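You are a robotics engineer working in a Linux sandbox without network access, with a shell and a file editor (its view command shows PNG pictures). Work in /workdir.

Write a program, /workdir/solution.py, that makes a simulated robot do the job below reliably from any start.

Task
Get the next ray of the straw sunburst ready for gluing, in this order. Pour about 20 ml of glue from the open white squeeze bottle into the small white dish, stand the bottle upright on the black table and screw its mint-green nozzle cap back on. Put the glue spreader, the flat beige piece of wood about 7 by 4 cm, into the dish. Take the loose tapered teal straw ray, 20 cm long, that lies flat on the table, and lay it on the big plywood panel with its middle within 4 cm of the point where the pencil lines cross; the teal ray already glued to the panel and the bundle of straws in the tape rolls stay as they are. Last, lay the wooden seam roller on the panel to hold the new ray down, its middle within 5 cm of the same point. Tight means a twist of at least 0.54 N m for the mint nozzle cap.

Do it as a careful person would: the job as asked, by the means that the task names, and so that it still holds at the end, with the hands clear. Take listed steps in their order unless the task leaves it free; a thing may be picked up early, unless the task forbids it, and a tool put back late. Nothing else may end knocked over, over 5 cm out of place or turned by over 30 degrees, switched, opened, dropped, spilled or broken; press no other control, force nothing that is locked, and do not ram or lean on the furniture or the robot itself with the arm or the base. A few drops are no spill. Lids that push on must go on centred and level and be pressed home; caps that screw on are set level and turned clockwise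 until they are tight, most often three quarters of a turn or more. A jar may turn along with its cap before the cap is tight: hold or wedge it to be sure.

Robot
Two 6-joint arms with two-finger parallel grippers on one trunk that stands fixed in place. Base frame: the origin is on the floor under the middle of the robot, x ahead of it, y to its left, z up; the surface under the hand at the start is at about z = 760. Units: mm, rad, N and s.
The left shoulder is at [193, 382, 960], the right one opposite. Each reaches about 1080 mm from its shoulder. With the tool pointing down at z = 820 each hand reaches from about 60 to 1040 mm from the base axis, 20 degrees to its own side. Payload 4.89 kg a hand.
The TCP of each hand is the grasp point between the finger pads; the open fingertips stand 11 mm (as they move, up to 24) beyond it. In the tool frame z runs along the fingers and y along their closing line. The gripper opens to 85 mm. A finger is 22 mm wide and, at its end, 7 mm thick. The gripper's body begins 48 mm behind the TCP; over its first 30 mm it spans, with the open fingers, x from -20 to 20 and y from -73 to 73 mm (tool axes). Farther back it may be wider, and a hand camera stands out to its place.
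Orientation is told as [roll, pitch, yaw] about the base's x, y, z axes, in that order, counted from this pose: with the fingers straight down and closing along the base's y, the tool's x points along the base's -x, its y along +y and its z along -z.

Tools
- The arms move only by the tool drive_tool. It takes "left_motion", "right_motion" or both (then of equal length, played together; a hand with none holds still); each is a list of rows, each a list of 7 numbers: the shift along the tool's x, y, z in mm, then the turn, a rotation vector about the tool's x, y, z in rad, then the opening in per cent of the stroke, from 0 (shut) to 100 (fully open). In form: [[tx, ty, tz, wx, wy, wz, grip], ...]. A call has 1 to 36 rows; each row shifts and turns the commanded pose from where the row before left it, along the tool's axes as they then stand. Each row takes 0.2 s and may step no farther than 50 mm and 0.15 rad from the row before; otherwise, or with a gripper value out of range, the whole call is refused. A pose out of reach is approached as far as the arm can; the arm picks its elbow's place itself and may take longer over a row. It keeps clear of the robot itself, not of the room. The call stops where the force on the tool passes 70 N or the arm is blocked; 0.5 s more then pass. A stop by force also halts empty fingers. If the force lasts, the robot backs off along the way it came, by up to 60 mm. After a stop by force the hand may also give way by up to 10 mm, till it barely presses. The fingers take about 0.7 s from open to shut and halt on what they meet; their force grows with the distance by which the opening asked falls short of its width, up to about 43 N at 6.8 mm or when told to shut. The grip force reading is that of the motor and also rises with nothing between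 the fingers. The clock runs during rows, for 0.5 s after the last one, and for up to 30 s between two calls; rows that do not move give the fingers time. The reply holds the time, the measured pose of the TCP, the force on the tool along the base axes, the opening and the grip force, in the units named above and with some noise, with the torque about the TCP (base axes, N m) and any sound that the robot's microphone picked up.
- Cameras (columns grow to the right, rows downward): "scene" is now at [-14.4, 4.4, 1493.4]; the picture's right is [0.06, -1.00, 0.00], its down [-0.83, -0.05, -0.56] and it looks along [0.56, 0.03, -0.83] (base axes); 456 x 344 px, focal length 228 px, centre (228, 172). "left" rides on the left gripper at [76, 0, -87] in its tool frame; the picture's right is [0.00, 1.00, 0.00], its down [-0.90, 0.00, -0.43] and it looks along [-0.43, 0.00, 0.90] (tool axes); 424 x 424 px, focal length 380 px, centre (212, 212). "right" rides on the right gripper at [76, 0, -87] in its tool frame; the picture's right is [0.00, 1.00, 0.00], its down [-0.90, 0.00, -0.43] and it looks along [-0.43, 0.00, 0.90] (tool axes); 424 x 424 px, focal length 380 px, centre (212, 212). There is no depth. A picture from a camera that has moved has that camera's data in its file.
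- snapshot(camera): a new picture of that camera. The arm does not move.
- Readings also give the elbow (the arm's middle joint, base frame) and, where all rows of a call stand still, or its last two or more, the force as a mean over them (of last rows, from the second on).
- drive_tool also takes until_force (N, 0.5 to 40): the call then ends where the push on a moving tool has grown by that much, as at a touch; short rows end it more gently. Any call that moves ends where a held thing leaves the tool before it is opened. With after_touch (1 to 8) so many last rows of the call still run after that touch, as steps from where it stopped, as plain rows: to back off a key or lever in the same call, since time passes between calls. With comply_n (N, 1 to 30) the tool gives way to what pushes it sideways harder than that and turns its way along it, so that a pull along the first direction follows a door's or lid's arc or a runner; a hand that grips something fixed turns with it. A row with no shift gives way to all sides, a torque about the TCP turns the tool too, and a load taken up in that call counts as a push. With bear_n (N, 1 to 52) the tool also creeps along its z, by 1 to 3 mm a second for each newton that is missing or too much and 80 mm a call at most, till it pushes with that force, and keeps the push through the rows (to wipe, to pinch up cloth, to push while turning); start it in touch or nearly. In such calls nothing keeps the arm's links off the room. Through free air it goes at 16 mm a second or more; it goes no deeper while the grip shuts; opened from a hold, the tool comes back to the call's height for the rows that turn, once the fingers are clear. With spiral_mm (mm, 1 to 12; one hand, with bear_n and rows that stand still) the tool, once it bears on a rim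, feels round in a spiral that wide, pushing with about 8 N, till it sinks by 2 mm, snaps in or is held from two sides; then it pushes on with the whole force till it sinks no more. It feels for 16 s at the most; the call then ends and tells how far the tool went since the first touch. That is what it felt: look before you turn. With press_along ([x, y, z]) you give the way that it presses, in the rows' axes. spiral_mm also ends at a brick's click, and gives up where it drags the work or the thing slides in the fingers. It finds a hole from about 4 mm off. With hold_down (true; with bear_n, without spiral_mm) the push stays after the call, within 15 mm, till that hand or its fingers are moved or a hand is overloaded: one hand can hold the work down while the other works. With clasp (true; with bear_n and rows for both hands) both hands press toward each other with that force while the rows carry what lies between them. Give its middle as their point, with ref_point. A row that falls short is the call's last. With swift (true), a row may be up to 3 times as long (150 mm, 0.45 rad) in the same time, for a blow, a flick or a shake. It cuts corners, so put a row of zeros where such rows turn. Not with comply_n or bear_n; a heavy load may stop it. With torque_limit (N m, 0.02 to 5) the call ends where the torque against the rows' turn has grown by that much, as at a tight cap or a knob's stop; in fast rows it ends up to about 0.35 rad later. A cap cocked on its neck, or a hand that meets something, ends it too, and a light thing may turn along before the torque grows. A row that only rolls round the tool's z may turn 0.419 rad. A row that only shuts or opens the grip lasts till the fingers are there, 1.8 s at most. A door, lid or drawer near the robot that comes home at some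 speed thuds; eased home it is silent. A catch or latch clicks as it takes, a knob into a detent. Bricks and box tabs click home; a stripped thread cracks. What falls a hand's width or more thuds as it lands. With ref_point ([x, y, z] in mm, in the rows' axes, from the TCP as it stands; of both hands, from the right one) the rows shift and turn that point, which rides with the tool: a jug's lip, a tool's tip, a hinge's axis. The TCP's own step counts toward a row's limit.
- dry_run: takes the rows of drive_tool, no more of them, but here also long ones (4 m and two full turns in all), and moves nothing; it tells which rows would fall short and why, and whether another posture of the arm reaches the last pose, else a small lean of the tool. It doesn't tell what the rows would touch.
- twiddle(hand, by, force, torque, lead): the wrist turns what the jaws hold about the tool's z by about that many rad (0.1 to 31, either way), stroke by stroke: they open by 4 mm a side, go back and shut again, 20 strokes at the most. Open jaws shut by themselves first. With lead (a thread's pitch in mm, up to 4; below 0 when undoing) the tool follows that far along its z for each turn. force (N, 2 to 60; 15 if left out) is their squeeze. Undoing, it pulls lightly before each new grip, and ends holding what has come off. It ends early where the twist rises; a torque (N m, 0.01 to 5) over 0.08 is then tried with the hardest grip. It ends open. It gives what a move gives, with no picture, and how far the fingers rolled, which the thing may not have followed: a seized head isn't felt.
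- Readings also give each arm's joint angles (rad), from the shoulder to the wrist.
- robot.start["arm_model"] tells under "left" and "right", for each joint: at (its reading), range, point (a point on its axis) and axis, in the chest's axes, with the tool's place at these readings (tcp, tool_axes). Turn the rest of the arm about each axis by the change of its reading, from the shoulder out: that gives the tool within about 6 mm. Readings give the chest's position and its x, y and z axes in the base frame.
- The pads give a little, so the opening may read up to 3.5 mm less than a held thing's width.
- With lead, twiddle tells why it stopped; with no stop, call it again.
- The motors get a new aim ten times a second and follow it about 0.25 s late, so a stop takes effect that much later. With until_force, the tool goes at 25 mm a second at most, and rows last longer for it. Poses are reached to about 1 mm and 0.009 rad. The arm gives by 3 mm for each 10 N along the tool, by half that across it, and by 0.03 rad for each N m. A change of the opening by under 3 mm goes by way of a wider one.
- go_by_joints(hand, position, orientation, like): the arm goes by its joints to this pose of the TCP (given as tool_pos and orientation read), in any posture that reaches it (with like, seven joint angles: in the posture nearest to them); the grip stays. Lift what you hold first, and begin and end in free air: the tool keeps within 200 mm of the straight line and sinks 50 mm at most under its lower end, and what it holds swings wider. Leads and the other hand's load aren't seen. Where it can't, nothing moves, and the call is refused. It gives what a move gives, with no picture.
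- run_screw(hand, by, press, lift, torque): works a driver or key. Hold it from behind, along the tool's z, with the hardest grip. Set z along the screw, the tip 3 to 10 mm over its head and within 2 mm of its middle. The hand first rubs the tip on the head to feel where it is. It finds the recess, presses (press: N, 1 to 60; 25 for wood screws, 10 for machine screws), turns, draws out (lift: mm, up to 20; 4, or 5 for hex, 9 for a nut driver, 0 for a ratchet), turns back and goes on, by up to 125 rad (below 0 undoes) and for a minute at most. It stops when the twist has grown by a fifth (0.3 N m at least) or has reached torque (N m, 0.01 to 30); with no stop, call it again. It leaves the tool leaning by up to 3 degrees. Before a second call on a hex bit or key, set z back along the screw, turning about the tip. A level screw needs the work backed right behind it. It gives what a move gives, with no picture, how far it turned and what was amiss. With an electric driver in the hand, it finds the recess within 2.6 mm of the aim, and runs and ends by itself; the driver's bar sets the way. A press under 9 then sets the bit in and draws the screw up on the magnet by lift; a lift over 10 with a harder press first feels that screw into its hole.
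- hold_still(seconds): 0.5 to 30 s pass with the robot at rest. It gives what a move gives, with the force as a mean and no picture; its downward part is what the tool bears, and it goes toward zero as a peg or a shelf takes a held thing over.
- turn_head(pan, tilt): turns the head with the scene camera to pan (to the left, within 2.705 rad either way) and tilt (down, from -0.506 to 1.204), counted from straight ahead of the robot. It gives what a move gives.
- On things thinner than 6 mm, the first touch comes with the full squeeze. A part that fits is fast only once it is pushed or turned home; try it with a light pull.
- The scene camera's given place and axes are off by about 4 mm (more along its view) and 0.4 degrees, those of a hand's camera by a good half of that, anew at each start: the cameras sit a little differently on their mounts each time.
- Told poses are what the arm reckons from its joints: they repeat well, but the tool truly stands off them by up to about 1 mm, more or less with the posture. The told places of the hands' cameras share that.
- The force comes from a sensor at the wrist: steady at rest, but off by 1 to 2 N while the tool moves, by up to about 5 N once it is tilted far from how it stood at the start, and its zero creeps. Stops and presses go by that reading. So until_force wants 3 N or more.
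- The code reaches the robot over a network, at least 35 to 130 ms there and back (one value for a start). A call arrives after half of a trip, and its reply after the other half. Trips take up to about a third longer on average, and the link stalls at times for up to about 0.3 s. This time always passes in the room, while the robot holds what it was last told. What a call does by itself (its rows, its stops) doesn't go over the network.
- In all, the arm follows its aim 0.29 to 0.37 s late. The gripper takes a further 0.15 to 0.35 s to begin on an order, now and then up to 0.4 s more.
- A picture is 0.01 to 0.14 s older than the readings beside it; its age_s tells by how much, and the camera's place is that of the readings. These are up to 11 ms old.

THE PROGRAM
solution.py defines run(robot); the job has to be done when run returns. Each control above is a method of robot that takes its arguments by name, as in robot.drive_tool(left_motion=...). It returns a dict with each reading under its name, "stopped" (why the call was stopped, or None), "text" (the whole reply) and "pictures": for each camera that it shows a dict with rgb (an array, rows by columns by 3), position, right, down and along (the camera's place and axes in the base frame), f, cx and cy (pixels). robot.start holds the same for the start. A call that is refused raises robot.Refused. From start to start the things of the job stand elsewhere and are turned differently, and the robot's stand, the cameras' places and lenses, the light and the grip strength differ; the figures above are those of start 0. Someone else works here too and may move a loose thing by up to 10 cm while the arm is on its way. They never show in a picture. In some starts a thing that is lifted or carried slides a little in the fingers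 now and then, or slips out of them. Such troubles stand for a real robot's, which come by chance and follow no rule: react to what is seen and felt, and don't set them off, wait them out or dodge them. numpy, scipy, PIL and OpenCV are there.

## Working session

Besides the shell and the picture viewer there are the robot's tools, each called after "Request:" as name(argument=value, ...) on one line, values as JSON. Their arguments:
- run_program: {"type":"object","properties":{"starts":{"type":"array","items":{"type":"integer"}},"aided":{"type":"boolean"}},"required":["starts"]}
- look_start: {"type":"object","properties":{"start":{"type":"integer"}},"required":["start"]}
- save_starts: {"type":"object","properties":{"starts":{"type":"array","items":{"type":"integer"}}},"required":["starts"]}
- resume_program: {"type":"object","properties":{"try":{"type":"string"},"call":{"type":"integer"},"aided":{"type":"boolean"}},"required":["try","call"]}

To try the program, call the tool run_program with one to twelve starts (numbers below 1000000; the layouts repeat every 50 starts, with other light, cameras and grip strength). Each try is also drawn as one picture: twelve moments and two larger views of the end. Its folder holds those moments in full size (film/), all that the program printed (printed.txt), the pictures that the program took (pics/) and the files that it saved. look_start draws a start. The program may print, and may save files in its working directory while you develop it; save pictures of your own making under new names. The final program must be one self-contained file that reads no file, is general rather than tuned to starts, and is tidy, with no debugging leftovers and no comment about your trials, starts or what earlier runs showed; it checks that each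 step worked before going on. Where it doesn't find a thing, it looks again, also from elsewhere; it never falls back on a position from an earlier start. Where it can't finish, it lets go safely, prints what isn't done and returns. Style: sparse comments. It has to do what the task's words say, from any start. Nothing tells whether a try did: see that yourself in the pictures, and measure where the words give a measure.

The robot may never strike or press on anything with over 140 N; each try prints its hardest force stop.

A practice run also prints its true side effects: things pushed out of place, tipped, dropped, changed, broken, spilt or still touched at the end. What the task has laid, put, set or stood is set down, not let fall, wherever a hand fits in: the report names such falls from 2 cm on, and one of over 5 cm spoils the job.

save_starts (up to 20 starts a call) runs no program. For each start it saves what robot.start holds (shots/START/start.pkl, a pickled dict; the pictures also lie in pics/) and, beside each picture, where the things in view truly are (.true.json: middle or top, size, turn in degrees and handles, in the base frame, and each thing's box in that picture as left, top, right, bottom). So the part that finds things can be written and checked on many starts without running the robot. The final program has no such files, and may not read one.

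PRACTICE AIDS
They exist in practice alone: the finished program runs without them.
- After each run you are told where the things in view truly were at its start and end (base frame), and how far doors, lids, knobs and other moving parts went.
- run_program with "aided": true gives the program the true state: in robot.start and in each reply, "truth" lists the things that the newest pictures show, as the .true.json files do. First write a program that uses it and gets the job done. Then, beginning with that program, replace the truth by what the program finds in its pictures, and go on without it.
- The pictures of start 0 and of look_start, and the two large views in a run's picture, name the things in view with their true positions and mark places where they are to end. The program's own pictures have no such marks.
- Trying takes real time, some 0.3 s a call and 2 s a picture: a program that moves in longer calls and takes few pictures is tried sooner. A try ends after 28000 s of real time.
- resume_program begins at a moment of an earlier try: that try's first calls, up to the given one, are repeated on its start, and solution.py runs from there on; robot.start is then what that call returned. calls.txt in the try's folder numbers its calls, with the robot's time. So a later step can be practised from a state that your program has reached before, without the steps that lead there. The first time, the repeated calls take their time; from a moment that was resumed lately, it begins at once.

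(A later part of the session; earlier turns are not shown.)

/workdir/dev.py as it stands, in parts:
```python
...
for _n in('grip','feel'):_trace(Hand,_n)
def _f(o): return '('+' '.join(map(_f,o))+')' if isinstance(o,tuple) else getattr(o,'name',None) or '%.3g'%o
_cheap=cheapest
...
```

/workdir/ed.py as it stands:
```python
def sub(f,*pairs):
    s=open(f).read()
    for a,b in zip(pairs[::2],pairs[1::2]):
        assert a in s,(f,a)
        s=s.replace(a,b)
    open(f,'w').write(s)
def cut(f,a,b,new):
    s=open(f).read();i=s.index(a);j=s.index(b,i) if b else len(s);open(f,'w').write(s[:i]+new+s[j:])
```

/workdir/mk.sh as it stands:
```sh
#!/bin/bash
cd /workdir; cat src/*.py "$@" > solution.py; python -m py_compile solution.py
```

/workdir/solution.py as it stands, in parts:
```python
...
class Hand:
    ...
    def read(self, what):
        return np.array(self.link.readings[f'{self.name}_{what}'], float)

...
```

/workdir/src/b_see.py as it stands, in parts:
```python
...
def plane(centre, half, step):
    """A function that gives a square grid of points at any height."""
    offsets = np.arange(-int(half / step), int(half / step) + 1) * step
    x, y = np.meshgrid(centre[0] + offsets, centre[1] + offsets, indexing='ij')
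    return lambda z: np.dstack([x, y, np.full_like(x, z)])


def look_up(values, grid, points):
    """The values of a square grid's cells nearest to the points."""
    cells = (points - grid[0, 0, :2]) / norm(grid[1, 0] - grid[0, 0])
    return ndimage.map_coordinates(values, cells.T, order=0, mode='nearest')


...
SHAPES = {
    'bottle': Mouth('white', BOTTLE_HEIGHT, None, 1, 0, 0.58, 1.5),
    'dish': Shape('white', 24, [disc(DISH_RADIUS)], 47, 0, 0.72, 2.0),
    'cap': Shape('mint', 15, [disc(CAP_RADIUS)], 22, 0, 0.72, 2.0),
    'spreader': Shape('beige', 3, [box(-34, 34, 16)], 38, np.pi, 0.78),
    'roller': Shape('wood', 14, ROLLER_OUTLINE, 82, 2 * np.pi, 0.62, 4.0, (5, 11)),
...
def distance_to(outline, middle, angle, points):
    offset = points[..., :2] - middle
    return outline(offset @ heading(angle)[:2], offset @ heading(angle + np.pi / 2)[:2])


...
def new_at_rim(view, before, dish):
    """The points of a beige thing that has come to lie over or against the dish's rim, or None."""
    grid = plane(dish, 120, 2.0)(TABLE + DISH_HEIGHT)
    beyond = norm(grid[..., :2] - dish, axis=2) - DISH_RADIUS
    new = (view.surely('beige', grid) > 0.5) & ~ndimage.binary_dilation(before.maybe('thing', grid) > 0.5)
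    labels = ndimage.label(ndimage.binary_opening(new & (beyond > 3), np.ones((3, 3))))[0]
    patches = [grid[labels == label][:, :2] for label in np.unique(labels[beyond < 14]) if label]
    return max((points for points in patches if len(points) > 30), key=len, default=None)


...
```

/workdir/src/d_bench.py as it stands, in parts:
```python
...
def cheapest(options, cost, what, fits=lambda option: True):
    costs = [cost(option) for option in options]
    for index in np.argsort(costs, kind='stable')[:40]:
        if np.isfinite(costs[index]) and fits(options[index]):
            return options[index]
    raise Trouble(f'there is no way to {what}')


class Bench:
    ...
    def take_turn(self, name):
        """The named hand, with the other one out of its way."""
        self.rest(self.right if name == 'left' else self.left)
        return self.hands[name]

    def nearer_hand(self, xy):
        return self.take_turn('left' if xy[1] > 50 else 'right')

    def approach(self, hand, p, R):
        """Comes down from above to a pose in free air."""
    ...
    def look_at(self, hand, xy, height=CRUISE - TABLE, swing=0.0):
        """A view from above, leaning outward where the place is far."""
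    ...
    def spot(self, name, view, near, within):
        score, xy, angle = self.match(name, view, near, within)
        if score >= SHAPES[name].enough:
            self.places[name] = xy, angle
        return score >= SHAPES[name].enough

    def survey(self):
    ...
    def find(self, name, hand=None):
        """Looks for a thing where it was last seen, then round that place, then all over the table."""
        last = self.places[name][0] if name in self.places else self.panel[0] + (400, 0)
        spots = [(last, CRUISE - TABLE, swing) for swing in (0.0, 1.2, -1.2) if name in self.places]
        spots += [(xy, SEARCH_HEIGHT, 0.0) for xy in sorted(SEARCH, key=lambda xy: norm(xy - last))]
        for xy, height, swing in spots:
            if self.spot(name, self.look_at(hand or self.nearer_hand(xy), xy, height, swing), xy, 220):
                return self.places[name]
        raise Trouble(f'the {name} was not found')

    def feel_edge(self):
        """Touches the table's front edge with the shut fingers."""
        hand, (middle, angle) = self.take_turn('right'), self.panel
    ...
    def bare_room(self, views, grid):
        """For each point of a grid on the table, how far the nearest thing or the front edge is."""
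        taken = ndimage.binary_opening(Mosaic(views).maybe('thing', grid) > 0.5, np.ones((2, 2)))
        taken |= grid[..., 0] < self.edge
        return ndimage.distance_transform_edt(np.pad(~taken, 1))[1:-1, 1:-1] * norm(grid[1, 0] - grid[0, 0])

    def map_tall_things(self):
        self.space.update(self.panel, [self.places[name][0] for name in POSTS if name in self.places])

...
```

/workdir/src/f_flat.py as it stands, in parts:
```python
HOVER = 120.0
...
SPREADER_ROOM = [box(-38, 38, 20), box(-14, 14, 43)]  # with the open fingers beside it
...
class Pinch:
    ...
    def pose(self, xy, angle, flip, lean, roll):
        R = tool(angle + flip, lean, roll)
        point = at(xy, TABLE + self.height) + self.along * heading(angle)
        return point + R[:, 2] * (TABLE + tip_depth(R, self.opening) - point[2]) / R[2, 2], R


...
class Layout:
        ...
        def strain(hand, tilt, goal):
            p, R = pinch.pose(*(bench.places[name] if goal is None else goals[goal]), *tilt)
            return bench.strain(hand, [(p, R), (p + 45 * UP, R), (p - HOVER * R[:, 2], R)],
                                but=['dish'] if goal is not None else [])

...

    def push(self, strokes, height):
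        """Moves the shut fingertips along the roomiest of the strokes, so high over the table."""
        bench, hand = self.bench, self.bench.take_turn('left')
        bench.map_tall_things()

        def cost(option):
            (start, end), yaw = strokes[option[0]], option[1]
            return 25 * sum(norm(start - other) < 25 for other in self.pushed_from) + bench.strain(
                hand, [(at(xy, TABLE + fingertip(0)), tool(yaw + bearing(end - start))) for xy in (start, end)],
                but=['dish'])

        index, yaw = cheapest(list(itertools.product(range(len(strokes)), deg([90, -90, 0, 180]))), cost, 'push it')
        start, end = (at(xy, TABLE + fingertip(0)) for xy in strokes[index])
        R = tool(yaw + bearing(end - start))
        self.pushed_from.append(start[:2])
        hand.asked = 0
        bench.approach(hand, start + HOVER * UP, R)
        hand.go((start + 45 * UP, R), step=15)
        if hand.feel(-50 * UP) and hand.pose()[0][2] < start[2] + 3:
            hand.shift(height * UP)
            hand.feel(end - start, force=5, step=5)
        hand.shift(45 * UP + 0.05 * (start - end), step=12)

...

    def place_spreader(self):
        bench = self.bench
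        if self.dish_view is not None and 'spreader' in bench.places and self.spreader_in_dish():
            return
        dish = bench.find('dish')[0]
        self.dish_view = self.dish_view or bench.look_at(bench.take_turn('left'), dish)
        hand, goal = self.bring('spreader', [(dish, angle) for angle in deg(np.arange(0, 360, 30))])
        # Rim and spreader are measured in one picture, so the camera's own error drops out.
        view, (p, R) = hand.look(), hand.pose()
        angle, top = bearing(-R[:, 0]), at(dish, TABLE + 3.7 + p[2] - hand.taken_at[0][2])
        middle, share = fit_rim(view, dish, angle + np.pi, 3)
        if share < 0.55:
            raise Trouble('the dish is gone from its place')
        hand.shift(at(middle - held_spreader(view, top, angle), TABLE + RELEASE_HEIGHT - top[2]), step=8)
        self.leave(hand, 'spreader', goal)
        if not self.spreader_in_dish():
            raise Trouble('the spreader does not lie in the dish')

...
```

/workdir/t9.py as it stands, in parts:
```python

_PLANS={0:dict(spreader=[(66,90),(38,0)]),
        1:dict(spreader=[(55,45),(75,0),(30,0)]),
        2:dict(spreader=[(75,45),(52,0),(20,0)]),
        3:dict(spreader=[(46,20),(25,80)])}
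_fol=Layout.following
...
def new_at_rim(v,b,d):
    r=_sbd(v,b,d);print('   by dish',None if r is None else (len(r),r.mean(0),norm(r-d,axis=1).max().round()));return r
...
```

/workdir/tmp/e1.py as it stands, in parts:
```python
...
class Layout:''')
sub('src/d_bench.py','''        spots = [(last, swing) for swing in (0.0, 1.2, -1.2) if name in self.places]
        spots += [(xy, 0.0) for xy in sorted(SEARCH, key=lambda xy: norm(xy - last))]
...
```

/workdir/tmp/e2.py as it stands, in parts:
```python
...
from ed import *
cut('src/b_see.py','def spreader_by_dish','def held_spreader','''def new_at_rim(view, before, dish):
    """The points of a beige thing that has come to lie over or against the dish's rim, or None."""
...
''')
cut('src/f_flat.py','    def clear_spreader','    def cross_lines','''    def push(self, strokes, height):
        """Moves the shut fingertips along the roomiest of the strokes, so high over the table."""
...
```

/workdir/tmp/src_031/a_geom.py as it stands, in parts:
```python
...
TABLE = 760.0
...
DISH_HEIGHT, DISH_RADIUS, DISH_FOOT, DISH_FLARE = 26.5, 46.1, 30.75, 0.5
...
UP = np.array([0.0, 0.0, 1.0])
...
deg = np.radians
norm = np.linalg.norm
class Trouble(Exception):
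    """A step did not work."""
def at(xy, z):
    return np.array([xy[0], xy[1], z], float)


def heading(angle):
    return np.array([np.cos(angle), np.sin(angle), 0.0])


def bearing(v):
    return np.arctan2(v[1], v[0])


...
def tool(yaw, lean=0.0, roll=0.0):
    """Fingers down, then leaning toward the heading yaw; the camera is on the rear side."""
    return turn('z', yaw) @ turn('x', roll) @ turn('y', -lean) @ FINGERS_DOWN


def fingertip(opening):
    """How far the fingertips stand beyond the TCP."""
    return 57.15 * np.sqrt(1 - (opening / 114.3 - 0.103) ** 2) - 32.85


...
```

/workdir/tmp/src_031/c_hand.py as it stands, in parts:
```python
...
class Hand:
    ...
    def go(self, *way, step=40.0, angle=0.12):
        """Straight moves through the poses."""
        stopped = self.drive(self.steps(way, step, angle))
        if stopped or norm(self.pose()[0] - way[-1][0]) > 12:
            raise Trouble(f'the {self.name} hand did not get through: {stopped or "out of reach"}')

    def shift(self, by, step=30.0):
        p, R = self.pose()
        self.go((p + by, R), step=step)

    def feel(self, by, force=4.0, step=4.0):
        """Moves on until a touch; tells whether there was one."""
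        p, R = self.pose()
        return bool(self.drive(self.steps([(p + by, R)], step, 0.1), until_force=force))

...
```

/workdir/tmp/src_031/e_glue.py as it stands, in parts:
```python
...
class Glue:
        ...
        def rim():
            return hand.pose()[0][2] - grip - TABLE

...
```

```bash
cd /workdir && for s in 1 6 0 3; do echo == $s; grep -E "truth|by dish|feel|Trouble|STOP|plan push|match spreader" runs/034_start$s/log.txt | cut -c1-130 | sed -n 9,36p; done
```

```text
== 1
   [36] truth spreader [772. 605. 762.] -143.0 0 off [-2. 15. 64.]
Trouble: TEST spreader let fall at (55, 45).
   match spreader 0.71 [777.67 601.24] 47
   by dish (417, array([767.05, 604.46]), np.float64(81.0))
   plan push it (1 1.57) cost 12
  [47 t114] left.feel [] -> True [809.2 640.2 783.6] 0.0
   [49] truth spreader [710. 543. 762.] -136.0 0 off [28. 28. 22.]
  [49 t120] left.feel [] -> False [738.1 570.8 784.3] 0.0
   match spreader 0.78 [711.73 543.71] 42
   by dish None
   match spreader 0.78 [712.73 543.71] 43
   match spreader 0.81 [711.73 542.71] 43
   match spreader 0.80 [712.73 543.71] 43
  [63 t140] left.feel [] -> True [719.3 550.2 783.8] 48.5
   [66] truth spreader [710. 542. 804.] -136.0 1 off [ 9.  8. 24.]
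   [67] truth spreader [721. 564. 806.] -97.0 1 off [ 2. 12. 23.]
   [68] truth spreader [722. 568. 762.] -98.0 0 off [ 1.  8. 67.]
Trouble: TEST spreader let fall at (75, 0).
   match spreader 0.77 [721.79 558.01] 81
   by dish None
   match spreader 0.76 [722.79 563.01] 81
   match spreader 0.77 [720.79 553.01] 83
   match spreader 0.77 [722.79 568.01] 83
   match spreader 0.54 [769. 444.] 136
   match spreader 0.75 [722. 555.] 80
   match spreader 0.53 [832. 799.] 112
   match spreader 0.77 [524. 621.] 14
   match spreader 0.64 [ 885. 1088.] 60
== 6
   [36] truth spreader [737. 614. 775.] -156.0 26 off [-2.  1. 51.]
Trouble: TEST spreader let fall at (75, 45).
   match spreader 0.68 [741.32 615.15] 25
   by dish (389, array([729.54, 613.98]), np.float64(94.0))
   plan push it (1 0) cost 0
  [47 t116] left.feel [] -> True [750.7 664.7 784.9] 0.0
   [49] truth spreader [747. 567. 762.] -137.0 0 off [-34.   5.  24.]
  [49 t122] left.feel [] -> False [713.1 572.1 785.7] 0.0
   match spreader 0.97 [743.54 567.98] 42
   match spreader 0.97 [744.54 568.98] 43
   match spreader 0.97 [745.54 566.98] 43
  [61 t140] left.feel [] -> True [748.5 570.  784. ] 47.9
   [64] truth spreader [747. 567. 804.] -137.0 0 off [ 1.  3. 25.]
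   [65] truth spreader [708. 606. 804.] 137.0 0 off [ 2. -1. 24.]
   [66] truth spreader [713. 601. 780.] 143.0 32 off [-4.  4. 48.]
Trouble: TEST spreader let fall at (52, 0).
   match spreader 0.53 [714.04 611.91] 110
   by dish (231, array([711.37, 597.61]), np.float64(81.0))
   plan push it (1 0) cost 49
  [77 t174] left.feel [] -> True [751.5 636.3 784.9] 0.0
   [79] truth spreader [668. 538. 762.] 152.0 0 off [15. 25. 23.]
  [79 t180] left.feel [] -> False [682.8 562.7 785.1] 0.0
   match spreader 0.77 [664.58 540.53] 154
   by dish None
   match spreader 0.74 [664.58 540.53] 152
   match spreader 0.94 [665.58 543.53] 154
   match spreader 0.88 [670.58 540.53] 150
  [93 t205] left.feel [] -> True [671.5 541.1 805. ] 53.5
== 0
   [36] truth spreader [774. 610. 762.] 52.0 0 off [-0.  0. 64.]
Trouble: TEST spreader let fall at (66, 90).
   match spreader 0.67 [775.22 609.91] 56
   by dish (410, array([766.68, 610.97]), np.float64(80.0))
   plan push it (1 1.57) cost 7
  [47 t119] left.feel [] -> True [806.9 649.  783. ] 0.0
   [49] truth spreader [714. 543. 762.] 48.0 0 off [27. 31. 22.]
  [49 t125] left.feel [] -> False [740.9 573.8 783.8] 0.0
   match spreader 0.75 [714.97 545.25] 49
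   by dish None
   match spreader 0.77 [718.97 547.25] 49
   match spreader 0.93 [714.97 545.25] 49
   match spreader 0.93 [712.97 545.25] 49
  [63 t148] left.feel [] -> True [713.  545.7 780.5] 48.0
   [65] truth spreader [714. 546. 763.] 49.0 2 off [-1. -0. 20.]
   [66] truth spreader [713. 546. 805.] 49.0 2 off [-0. -0. 20.]
   [67] truth spreader [718. 614. 807.] 86.0 2 off [-0. -0. 20.]
   [68] truth spreader [718. 622. 782.] 87.0 29 off [-0. -9. 45.]
Trouble: TEST spreader let fall at (38, 0).
   match spreader 0.58 [654.17 519.2 ] 7
   by dish (76, array([721.97, 596.36]), np.float64(62.0))
   plan push it (0 3.14) cost 8
  [79 t182] left.feel [] -> True [722.6 562.6 783.2] 0.0
   [81] truth spreader [718. 645. 775.] 89.0 15 off [  4. -32.  38.]
  [81 t186] left.feel [] -> False [722.1 612.8 812.8] 0.0
   by dish None
  done truth spreader [718.0, 645.0, 775.0] 15
  done truth dish [720.0, 650.0, 774.0] 0
== 3
   [36] truth spreader [780. 521. 779.] 116.0 31 off [-10.  16.  48.]
Trouble: TEST spreader let fall at (46, 20).
   match spreader 0.54 [787.86 531.56] 87
   by dish (261, array([779.45, 519.71]), np.float64(84.0))
   plan push it (0 1.57) cost 0
  [47 t120] left.feel [] -> True [831.  536.9 784.3] 0.0
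   [49] truth spreader [720. 494. 762.] 109.0 0 off [22. 11. 24.]
  [49 t126] left.feel [] -> True [741.7 504.6 785.6] 0.0
   match spreader 0.97 [719.83 498.66] 110
   plan push it (0 -1.57) cost 0
  [56 t145] left.feel [] -> True [669.6 522.1 784.2] 0.0
   [58] truth spreader [771. 481. 763.] 69.0 6 off [-25.   6.  23.]
  [58 t150] left.feel [] -> True [745.6 487.1 786. ] 0.0
   match spreader 0.97 [771.83 484.66] 71
   match spreader 0.98 [771.83 484.66] 71
   match spreader 0.97 [768.83 484.66] 70
  [70 t168] left.feel [] -> True [768.5 484.1 781.7] 48.1
   [72] truth spreader [768. 482. 762.] 70.0 0 off [ 0.  2. 23.]
   [73] truth spreader [768. 482. 803.] 70.0 0 off [ 0.  2. 23.]
   [74] truth spreader [760. 555. 805.] -4.0 0 off [ 0.  1. 23.]
   [75] truth spreader [761. 567. 777.] 13.0 31 off [ -0. -10.  51.]
Trouble: TEST spreader let fall at (25, 80).
   by dish None
  done truth spreader [761.0, 567.0, 777.0] 31
  done truth dish [757.0, 577.0, 774.0] 0
```

```bash
cd /workdir && cat > tmp/e3.py <<'EOF'
import sys; sys.path.insert(0,'/workdir')
from ed import *
cut('src/f_flat.py','    def push(','    def place_spreader','''    def push_spreader(self, strokes, height):
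        """Moves the shut fingertips, so high over the table, along the best of the strokes (start, end, cost)."""
        bench, hand = self.bench, self.bench.take_turn('left')
        bench.map_tall_things()
        options = [(at(start, TABLE + fingertip(0)), at(end, TABLE + fingertip(0)), tool(bearing(end - start) + yaw),
                    cost + 25 * sum(norm(start - other) < 25 for other in self.pushed_from))
                   for start, end, cost in strokes for yaw in deg([90, -90, 0, 180])]
        start, end, R, _ = cheapest(options, lambda option: option[3] + bench.strain(
            hand, [(p, option[2]) for p in option[:2]], but=['dish']), 'push the spreader')
        self.pushed_from.append(start[:2])
        hand.asked = 0
        bench.approach(hand, start + HOVER * UP, R)
        hand.go((start + 45 * UP, R), step=15)
        if hand.feel(-50 * UP) and hand.pose()[0][2] < start[2] + 3:
            hand.shift(height * UP)
            hand.feel(end - start, force=5, step=5)
            bench.places['spreader'] = (hand.pose()[0] + 0.35 * (end - start))[:2], 0.0
        hand.shift(45 * UP + 0.05 * (start - end), step=12)

    def spreader_in_dish(self):
        """Whether it lies in the dish, after pushing it in or away where it is on or by the rim."""
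        bench = self.bench
        for _ in range(6):
            dish, last = bench.places['dish'][0], bench.places['spreader'][0]
            view = bench.look_at(bench.take_turn('left'), dish)
            dish = bench.places['dish'][0] if bench.spot('dish', view, dish, 120) else dish
            if norm(last - dish) > 30 and bench.spot('spreader', view, last, 100):
                points, angle = bench.places['spreader']
                if min(distance_to(part, points, angle, dish) for part in SPREADER_ROOM) > DISH_RADIUS:
                    return False
            else:
                points = new_at_rim(view, self.dish_view, dish)
                if points is None:
                    return norm(last - dish) < DISH_RADIUS + 15
            offsets = np.atleast_2d(points) - dish
            out = heading(bearing(offsets.mean(0)))[:2]
            across = np.array([-out[1], out[0]])
            only_end_juts = (offsets @ out).max() < 72 and 15 < np.ptp(offsets @ across) < 46
            if only_end_juts:
                self.push_spreader([(dish + 88 * out, dish + 38 * out, 0)], DISH_HEIGHT + 3)
                continue
            middle = dish + max(offsets.mean(0) @ out, DISH_RADIUS + 21) * out
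            grid = plane(middle, 160, 4.0)(TABLE)
            cramped = np.maximum(40 - bench.bare_room([view], grid), 0)
            self.push_spreader([(middle - 55 * way, middle + 25 * way,
                                 2 * look_up(cramped, grid, middle + np.outer([50, 75, 100], way)).sum())
                                for way in (across, -across)], 0.7)
        raise Trouble('the spreader could not be got clear of the rim')

''')
sub('src/d_bench.py','''        if score >= SHAPES[name].enough:
            self.places[name] = xy, angle
        return score >= SHAPES[name].enough
''','''        expected = name in self.places and norm(xy - self.places[name][0]) < 25
        if score < SHAPES[name].enough * (0.92 if expected else 1):
            return False
        self.places[name] = xy, angle
        return True
''','''            if self.spot(name, self.look_at(hand or self.nearer_hand(xy), xy, height, swing), xy, 220):
                return self.places[name]
''','''            if self.spot(name, self.look_at(hand or self.nearer_hand(xy), xy, height, swing), xy, 220):
                # What shows off to one side is checked from straight above.
                now = self.places[name][0]
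                if norm(now - xy) < 60 or self.spot(name, self.look_at(hand or self.nearer_hand(now), now), now, 40):
                    return self.places[name]
''')
sub('dev.py',"or '%.3g'%o","or (str(o.round(2).ravel()[:3]) if isinstance(o,np.ndarray) else '%.3g'%o)")
sub('t9.py','[(66,90),(38,0)]','[(66,90),(58,30),(0,0)]','[(55,45),(75,0),(30,0)]','[(55,45),(75,0)]','[(75,45),(52,0),(20,0)]','[(75,45),(52,0)]','[(46,20),(25,80)]','[(46,20),(100,80)]')
EOF
python3 tmp/e3.py && ./mk.sh dev.py which.py t9.py
```

```text
(no output)
```

Request:
run_program(starts=[0,1,6,3], aided=true)

```text
start 0: the program ran to its end; ended at 295 s after 131 calls; force stops 0; side effects: none; picture: runs/035_start0/film.png
truly, at the start (base frame, mm): white glue bottle middle [491.0, 637.0, 833.0], turned 23.0 degrees; white glue dish middle [720.0, 650.0, 774.0], turned 90.0 degrees; black work table top [760.0, 250.0, 760.0], turned 90.0 degrees; veneer glue spreader middle [835.0, 563.0, 762.0], turned 73.0 degrees; cut teal ray middle [600.0, -80.0, 760.0], its own corners [[700.0, -84.0, 760.0], [500.0, -71.0, 760.0], [500.0, -80.0, 760.0], [700.0, -85.0, 760.0]], 100% lying open; pencilled plywood panel middle [699.0, 249.0, 765.0], turned 135.0 degrees; wooden seam roller middle [780.0, 59.0, 773.0], turned 135.0 degrees; veneer slip middle [584.0, 34.0, 760.0], turned 92.0 degrees; press platen middle [585.0, 985.0, 858.0], slid to 0.0 (shut 0.0, open 58.0); seam roller wheel middle [738.0, 8.0, 775.0], turned to -1.4 degrees (shut 0.0, open 360.0); small hammer middle [604.0, -205.0, 771.0], turned 28.0 degrees
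truly, at the end (base frame, mm): white glue bottle middle [491.0, 637.0, 833.0], turned 23.0 degrees; white glue dish middle [720.0, 650.0, 774.0], turned 90.0 degrees; black work table top [760.0, 250.0, 760.0], turned 90.0 degrees; veneer glue spreader middle [720.0, 650.0, 772.0], turned -13.0 degrees; cut teal ray middle [600.0, -80.0, 760.0], its own corners [[700.0, -84.0, 760.0], [500.0, -71.0, 760.0], [500.0, -80.0, 760.0], [700.0, -85.0, 760.0]], 100% lying open; pencilled plywood panel middle [699.0, 249.0, 765.0], turned 135.0 degrees; wooden seam roller middle [780.0, 59.0, 773.0], turned 135.0 degrees; masking tape roll middle [656.0, 490.0, 814.0], turned -70.0 degrees; straw sliver middle [654.0, 489.0, 787.0], its own corners [[674.0, 456.0, 760.0], [632.0, 518.0, 817.0], [635.0, 520.0, 817.0], [677.0, 458.0, 760.0]], 100% lying open; masking tape roll middle [656.0, 489.0, 778.0], turned 160.0 degrees; red glue brush middle [570.0, 725.0, 764.0], turned 6.0 degrees; straw sliver middle [675.0, 496.0, 761.0], its own corners [[687.0, 474.0, 760.0], [669.0, 520.0, 760.0], [664.0, 518.0, 760.0], [681.0, 472.0, 760.0]], 100% lying open; mint nozzle cap middle [510.0, 470.0, 786.0], turned 90.0 degrees; rust straw coaster middle [825.0, 800.0, 765.0], turned 88.0 degrees; white straightedge middle [672.0, 380.0, 773.0], turned 90.0 degrees; sponge middle [940.0, 600.0, 776.0]
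truly, parts that move: press platen slides from 0 (shut) to 58 (open) mm: 0 at the start, 0 to 0 on the way, 0 at the end; seam roller wheel turns from 0 (shut) to 360 (open) degrees: -1.4 at the start, -1.4 to -1.4 on the way, -1.4 at the end; press hand wheel turns from 0 (shut) to 2088 (open) degrees: 0 at the start, 0 to 0 on the way, 0 at the end
done survey
done feel_edge
Trouble: TEST spreader let fall at (66, 90).
Trouble: TEST spreader let fall at (58, 30).
Trouble: TEST spreader let fall at (0, 0).
done place_spreader
  done truth spreader [720.0, 650.0, 772.0] 1
  done truth dish [720.0, 650.0, 774.0] 0

start 1: the program ran to its end; ended at 256 s after 120 calls; force stops 0; side effects: none; picture: runs/035_start1/film.png
truly, at the start (base frame, mm): white glue bottle middle [518.0, 602.0, 833.0], turned -37.0 degrees; white glue dish middle [720.0, 650.0, 774.0], turned 90.0 degrees; black work table top [760.0, 250.0, 760.0], turned 90.0 degrees; veneer glue spreader middle [834.0, 580.0, 762.0], turned -140.0 degrees; cut teal ray middle [600.0, -80.0, 760.0], its own corners [[700.0, -84.0, 760.0], [500.0, -71.0, 760.0], [500.0, -80.0, 760.0], [700.0, -85.0, 760.0]], 100% lying open; pencilled plywood panel middle [699.0, 249.0, 765.0], turned 135.0 degrees; wooden seam roller middle [780.0, 59.0, 773.0], turned 135.0 degrees; veneer slip middle [584.0, 34.0, 760.0], turned 92.0 degrees; seam roller wheel middle [738.0, 8.0, 775.0], turned to -1.4 degrees (shut 0.0, open 360.0); masking tape roll middle [850.0, -60.0, 886.0], turned 70.0 degrees; masking tape roll middle [851.0, -58.0, 850.0], turned -30.0 degrees; mint nozzle cap middle [510.0, 470.0, 786.0], turned 90.0 degrees; long teal straw middle [875.0, -82.0, 889.0], its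 own corners [[814.0, -70.0, 761.0], [949.0, -109.0, 1008.0], [952.0, -101.0, 1008.0], [817.0, -62.0, 760.0]], 91% lying open; long teal straw middle [884.0, -63.0, 892.0], its own corners [[814.0, -51.0, 760.0], [972.0, -87.0, 1011.0], [974.0, -79.0, 1011.0], [816.0, -43.0, 760.0]], 93% lying open; long teal straw middle [891.0, -75.0, 896.0], its own corners [[813.0, -60.0, 760.0], [997.0, -107.0, 1009.0], [1000.0, -99.0, 1009.0], [815.0, -52.0, 760.0]], 100% lying open; masking tape roll middle [849.0, -62.0, 814.0], turned -130.0 degrees
truly, at the end (base frame, mm): white glue bottle middle [518.0, 602.0, 833.0], turned -37.0 degrees; white glue dish middle [720.0, 650.0, 774.0], turned 90.0 degrees; black work table top [760.0, 250.0, 760.0], turned 90.0 degrees; veneer glue spreader middle [719.0, 650.0, 774.0], turned -1.0 degrees; cut teal ray middle [600.0, -80.0, 760.0], its own corners [[700.0, -84.0, 760.0], [500.0, -71.0, 760.0], [500.0, -80.0, 760.0], [700.0, -85.0, 760.0]], 100% lying open; pencilled plywood panel middle [699.0, 249.0, 765.0], turned 135.0 degrees; wooden seam roller middle [780.0, 59.0, 773.0], turned 135.0 degrees; masking tape roll middle [656.0, 490.0, 814.0], turned -70.0 degrees; straw sliver middle [654.0, 489.0, 787.0], its own corners [[674.0, 456.0, 760.0], [632.0, 518.0, 817.0], [635.0, 520.0, 817.0], [677.0, 458.0, 760.0]], 100% lying open; masking tape roll middle [656.0, 489.0, 778.0], turned 160.0 degrees; red glue brush middle [570.0, 725.0, 764.0], turned 6.0 degrees; straw sliver middle [675.0, 496.0, 761.0], its own corners [[687.0, 474.0, 760.0], [669.0, 520.0, 760.0], [664.0, 518.0, 760.0], [681.0, 472.0, 760.0]], 100% lying open; mint nozzle cap middle [510.0, 470.0, 786.0], turned 90.0 degrees; rust straw coaster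 middle [825.0, 800.0, 765.0], turned 88.0 degrees; white straightedge middle [672.0, 380.0, 773.0], turned 90.0 degrees; sponge middle [940.0, 600.0, 776.0]
truly, parts that move: seam roller wheel turns from 0 (shut) to 360 (open) degrees: -1.4 at the start, -1.4 to -1.4 on the way, -1.4 at the end; press hand wheel turns from 0 (shut) to 2088 (open) degrees: 0 at the start, 0 to 0 on the way, 0 at the end; press platen slides from 0 (shut) to 58 (open) mm: 0 at the start, 0 to 0 on the way, 0 at the end
done survey
done feel_edge
Trouble: TEST spreader let fall at (55, 45).
Trouble: TEST spreader let fall at (75, 0).
done place_spreader
  done truth spreader [719.0, 650.0, 774.0] 4
  done truth dish [720.0, 650.0, 774.0] 0

start 6: the program ran to its end; ended at 347 s after 172 calls; force stops 0; side effects: none; picture: runs/035_start6/film.png
truly, at the start (base frame, mm): white glue bottle middle [500.0, 644.0, 833.0], turned 24.0 degrees; white glue dish middle [667.0, 639.0, 774.0], turned 1.0 degrees; black work table top [760.0, 250.0, 760.0], turned 90.0 degrees; veneer glue spreader middle [819.0, 582.0, 762.0], turned -164.0 degrees; cut teal ray middle [600.0, -80.0, 760.0], its own corners [[700.0, -84.0, 760.0], [500.0, -71.0, 760.0], [500.0, -80.0, 760.0], [700.0, -85.0, 760.0]], 100% lying open; pencilled plywood panel middle [699.0, 249.0, 765.0], turned 135.0 degrees; wooden seam roller middle [780.0, 59.0, 773.0], turned 135.0 degrees; mint nozzle cap middle [510.0, 470.0, 786.0], turned 90.0 degrees; masking tape roll middle [656.0, 490.0, 814.0], turned -70.0 degrees; straw sliver middle [654.0, 489.0, 787.0], its own corners [[674.0, 456.0, 760.0], [632.0, 518.0, 817.0], [635.0, 520.0, 817.0], [677.0, 458.0, 760.0]], 100% lying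 open; masking tape roll middle [656.0, 489.0, 778.0], turned 160.0 degrees; straw sliver middle [675.0, 496.0, 761.0], its own corners [[687.0, 474.0, 760.0], [669.0, 520.0, 760.0], [664.0, 518.0, 760.0], [681.0, 472.0, 760.0]], 100% lying open; white straightedge middle [672.0, 380.0, 773.0], turned 90.0 degrees; veneer slip middle [584.0, 34.0, 760.0], turned 92.0 degrees; red glue brush middle [570.0, 725.0, 764.0], turned 6.0 degrees; seam roller wheel middle [738.0, 8.0, 775.0], turned to -1.4 degrees (shut 0.0, open 360.0)
truly, at the end (base frame, mm): white glue bottle middle [500.0, 644.0, 833.0], turned 24.0 degrees; white glue dish middle [667.0, 639.0, 774.0], turned 1.0 degrees; black work table top [760.0, 250.0, 760.0], turned 90.0 degrees; veneer glue spreader middle [667.0, 639.0, 772.0], turned -179.0 degrees; cut teal ray middle [600.0, -80.0, 760.0], its own corners [[700.0, -84.0, 760.0], [500.0, -71.0, 760.0], [500.0, -80.0, 760.0], [700.0, -85.0, 760.0]], 100% lying open; pencilled plywood panel middle [699.0, 249.0, 765.0], turned 135.0 degrees; wooden seam roller middle [780.0, 59.0, 773.0], turned 135.0 degrees; masking tape roll middle [656.0, 490.0, 814.0], turned -70.0 degrees; straw sliver middle [654.0, 489.0, 787.0], its own corners [[674.0, 456.0, 760.0], [632.0, 518.0, 817.0], [635.0, 520.0, 817.0], [677.0, 458.0, 760.0]], 100% lying open; masking tape roll middle [656.0, 489.0, 778.0], turned 160.0 degrees; red glue brush middle [569.0, 725.0, 764.0], turned 6.0 degrees; straw sliver middle [675.0, 496.0, 761.0], its own corners [[687.0, 474.0, 760.0], [669.0, 520.0, 760.0], [664.0, 518.0, 760.0], [681.0, 472.0, 760.0]], 100% lying open; mint nozzle cap middle [510.0, 470.0, 786.0], turned 90.0 degrees; white straightedge middle [672.0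, 380.0, 773.0], turned 90.0 degrees; rust straw coaster middle [825.0, 800.0, 765.0], turned 88.0 degrees; sponge middle [940.0, 600.0, 776.0]
truly, parts that move: seam roller wheel turns from 0 (shut) to 360 (open) degrees: -1.4 at the start, -1.4 to -1.4 on the way, -1.4 at the end; press platen slides from 0 (shut) to 58 (open) mm: 0 at the start, 0 to 0 on the way, 0 at the end; press hand wheel turns from 0 (shut) to 2088 (open) degrees: 0 at the start, 0 to 0 on the way, 0 at the end
done survey
done feel_edge
Trouble: TEST spreader let fall at (75, 45).
Trouble: TEST spreader let fall at (52, 0).
Trouble: the spreader could not be got clear of the rim.
done place_spreader
  done truth spreader [667.0, 639.0, 772.0] 1
  done truth dish [667.0, 639.0, 774.0] 0

start 3: the program ran to its end; ended at 193 s after 93 calls; force stops 0; side effects: none; picture: runs/035_start3/film.png
truly, at the start (base frame, mm): white glue bottle middle [486.0, 466.0, 833.0], turned 22.0 degrees; white glue dish middle [757.0, 577.0, 774.0], turned 76.0 degrees; black work table top [760.0, 150.0, 760.0], turned 90.0 degrees; veneer glue spreader middle [796.0, 457.0, 762.0], turned 150.0 degrees; cut teal ray middle [600.0, -180.0, 760.0], its own corners [[700.0, -184.0, 760.0], [500.0, -171.0, 760.0], [500.0, -180.0, 760.0], [700.0, -185.0, 760.0]], 100% lying open; pencilled plywood panel middle [699.0, 149.0, 765.0], turned 135.0 degrees; wooden seam roller middle [780.0, -41.0, 773.0], turned 135.0 degrees; mint nozzle cap middle [510.0, 370.0, 786.0], turned 90.0 degrees; veneer slip middle [584.0, -66.0, 760.0], turned 92.0 degrees; masking tape roll middle [656.0, 390.0, 814.0], turned -70.0 degrees; red glue brush middle [570.0, 625.0, 764.0], turned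 6.0 degrees; straw sliver middle [654.0, 389.0, 787.0], its own corners [[674.0, 356.0, 760.0], [632.0, 418.0, 817.0], [635.0, 420.0, 817.0], [677.0, 358.0, 760.0]], 100% lying open; masking tape roll middle [656.0, 389.0, 778.0], turned 160.0 degrees; seam roller wheel middle [738.0, -92.0, 775.0], turned to -1.4 degrees (shut 0.0, open 360.0); straw sliver middle [675.0, 396.0, 761.0], its own corners [[687.0, 374.0, 760.0], [669.0, 420.0, 760.0], [664.0, 418.0, 760.0], [681.0, 372.0, 760.0]], 100% lying open; white straightedge middle [672.0, 280.0, 773.0], turned 90.0 degrees
truly, at the end (base frame, mm): white glue bottle middle [486.0, 466.0, 833.0], turned 22.0 degrees; white glue dish middle [757.0, 577.0, 774.0], turned 77.0 degrees; black work table top [760.0, 150.0, 760.0], turned 90.0 degrees; veneer glue spreader middle [757.0, 578.0, 772.0], turned 180.0 degrees; cut teal ray middle [600.0, -180.0, 760.0], its own corners [[700.0, -184.0, 760.0], [500.0, -171.0, 760.0], [500.0, -180.0, 760.0], [700.0, -185.0, 760.0]], 100% lying open; pencilled plywood panel middle [699.0, 149.0, 765.0], turned 135.0 degrees; wooden seam roller middle [780.0, -41.0, 773.0], turned 135.0 degrees; masking tape roll middle [656.0, 390.0, 814.0], turned -70.0 degrees; red glue brush middle [570.0, 625.0, 764.0], turned 6.0 degrees; straw sliver middle [654.0, 389.0, 787.0], its own corners [[674.0, 356.0, 760.0], [632.0, 418.0, 817.0], [635.0, 420.0, 817.0], [677.0, 358.0, 760.0]], 100% lying open; masking tape roll middle [656.0, 389.0, 778.0], turned 160.0 degrees; rust straw coaster middle [825.0, 700.0, 765.0], turned 88.0 degrees; straw sliver middle [675.0, 396.0, 761.0], its own corners [[687.0, 374.0, 760.0], [669.0, 420.0, 760.0], [664.0, 418.0, 760.0], [681.0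, 372.0, 760.0]], 100% lying open; sponge middle [940.0, 500.0, 776.0]; plywood coaster blank middle [960.0, 620.0, 764.0], turned 93.0 degrees; mint nozzle cap middle [510.0, 370.0, 786.0], turned 90.0 degrees
truly, parts that move: seam roller wheel turns from 0 (shut) to 360 (open) degrees: -1.4 at the start, -1.4 to -1.4 on the way, -1.4 at the end; press platen slides from 0 (shut) to 58 (open) mm: 0 at the start, 0 to 0 on the way, 0 at the end; press hand wheel turns from 0 (shut) to 2088 (open) degrees: 0 at the start, 0 to 0 on the way, 0 at the end
done survey
done feel_edge
Trouble: TEST spreader let fall at (46, 20).
Trouble: TEST spreader let fall at (100, 80).
done place_spreader
  done truth spreader [757.0, 578.0, 772.0] 1
  done truth dish [757.0, 577.0, 774.0] 0
```

```bash
cd /workdir && python3 - <<'EOF'
from ed import *
sub('src/b_see.py','if len(points) > 30)','if 30 < len(points) < 650)')
EOF
./mk.sh && rm -rf tmp/src_035 && cp -r src tmp/src_035
awk 'length>120{print FILENAME": "FNR": "length}' solution.py; wc -l solution.py
python3 - <<'EOF'
import ast,re
s=open('/workdir/solution.py').read();t=ast.parse(s)
names=set()
for n in ast.walk(t):
    if isinstance(n,(ast.FunctionDef,ast.ClassDef)): names.add(n.name)
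    if isinstance(n,ast.Assign):
        for x in ast.walk(n.targets[0]):
            if isinstance(x,ast.Name): names.add(x.id)
            if isinstance(x,ast.Attribute): names.add(x.attr)
print([n for n in names if len(re.findall(r'\b'+n+r'\b',s))<2])
EOF
python3 -m pyflakes solution.py 2>&1 | head; grep -n "#" solution.py | cut -c1-150
```

```text
1416 solution.py
[]
python3.13: No module named pyflakes
12:# Sizes in mm. Profiles are (height, radius).
26:JOINT_HIGH = np.array([2.967, 1.955, 2.862, 4.765, 2.6, 3.054])  # past 2.6, wide-open fingers meet the wrist
281:# The wheel's two sides count by themselves, which tells the roller from other tools' handles.
377:    # The topmost clear edge counts; a lower one is the border of the wall's shadow on the glue.
398:        # Small dark patches may be the inside of a hollow thing.
410:        # What is tall may overhang its foot.
675:                # What shows off to one side is checked from straight above.
759:GAUGE_BIAS_ML = 1.5  # the wall's shadow hides the edge of a low pool
766:CAP_SEATED, CAP_HOME = 138.0, 131.5  # its lower rim over the table: on the thread's start, and screwed down
987:                    # Views from opposite sides cancel the camera's own error.
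1012:                    # A first pinch at right angles centres the cap both ways.
1074:EDGE_REACH = (-170.0, -95.0)  # the stretch of the table's edge where the right hand can lie flat
1075:SPREADER_ROOM = [box(-38, 38, 20), box(-14, 14, 43)]  # with the open fingers beside it
1076:RELEASE_HEIGHT = 23.0  # of the spreader's top; the fingertips stay just out of the glue
1160:                # A slanting view tells little about the place along the thing.
1260:        # Rim and spreader are measured in one picture, so the camera's own error drops out.
1345:            # On edge, the ray carries its own weight without bending.
```

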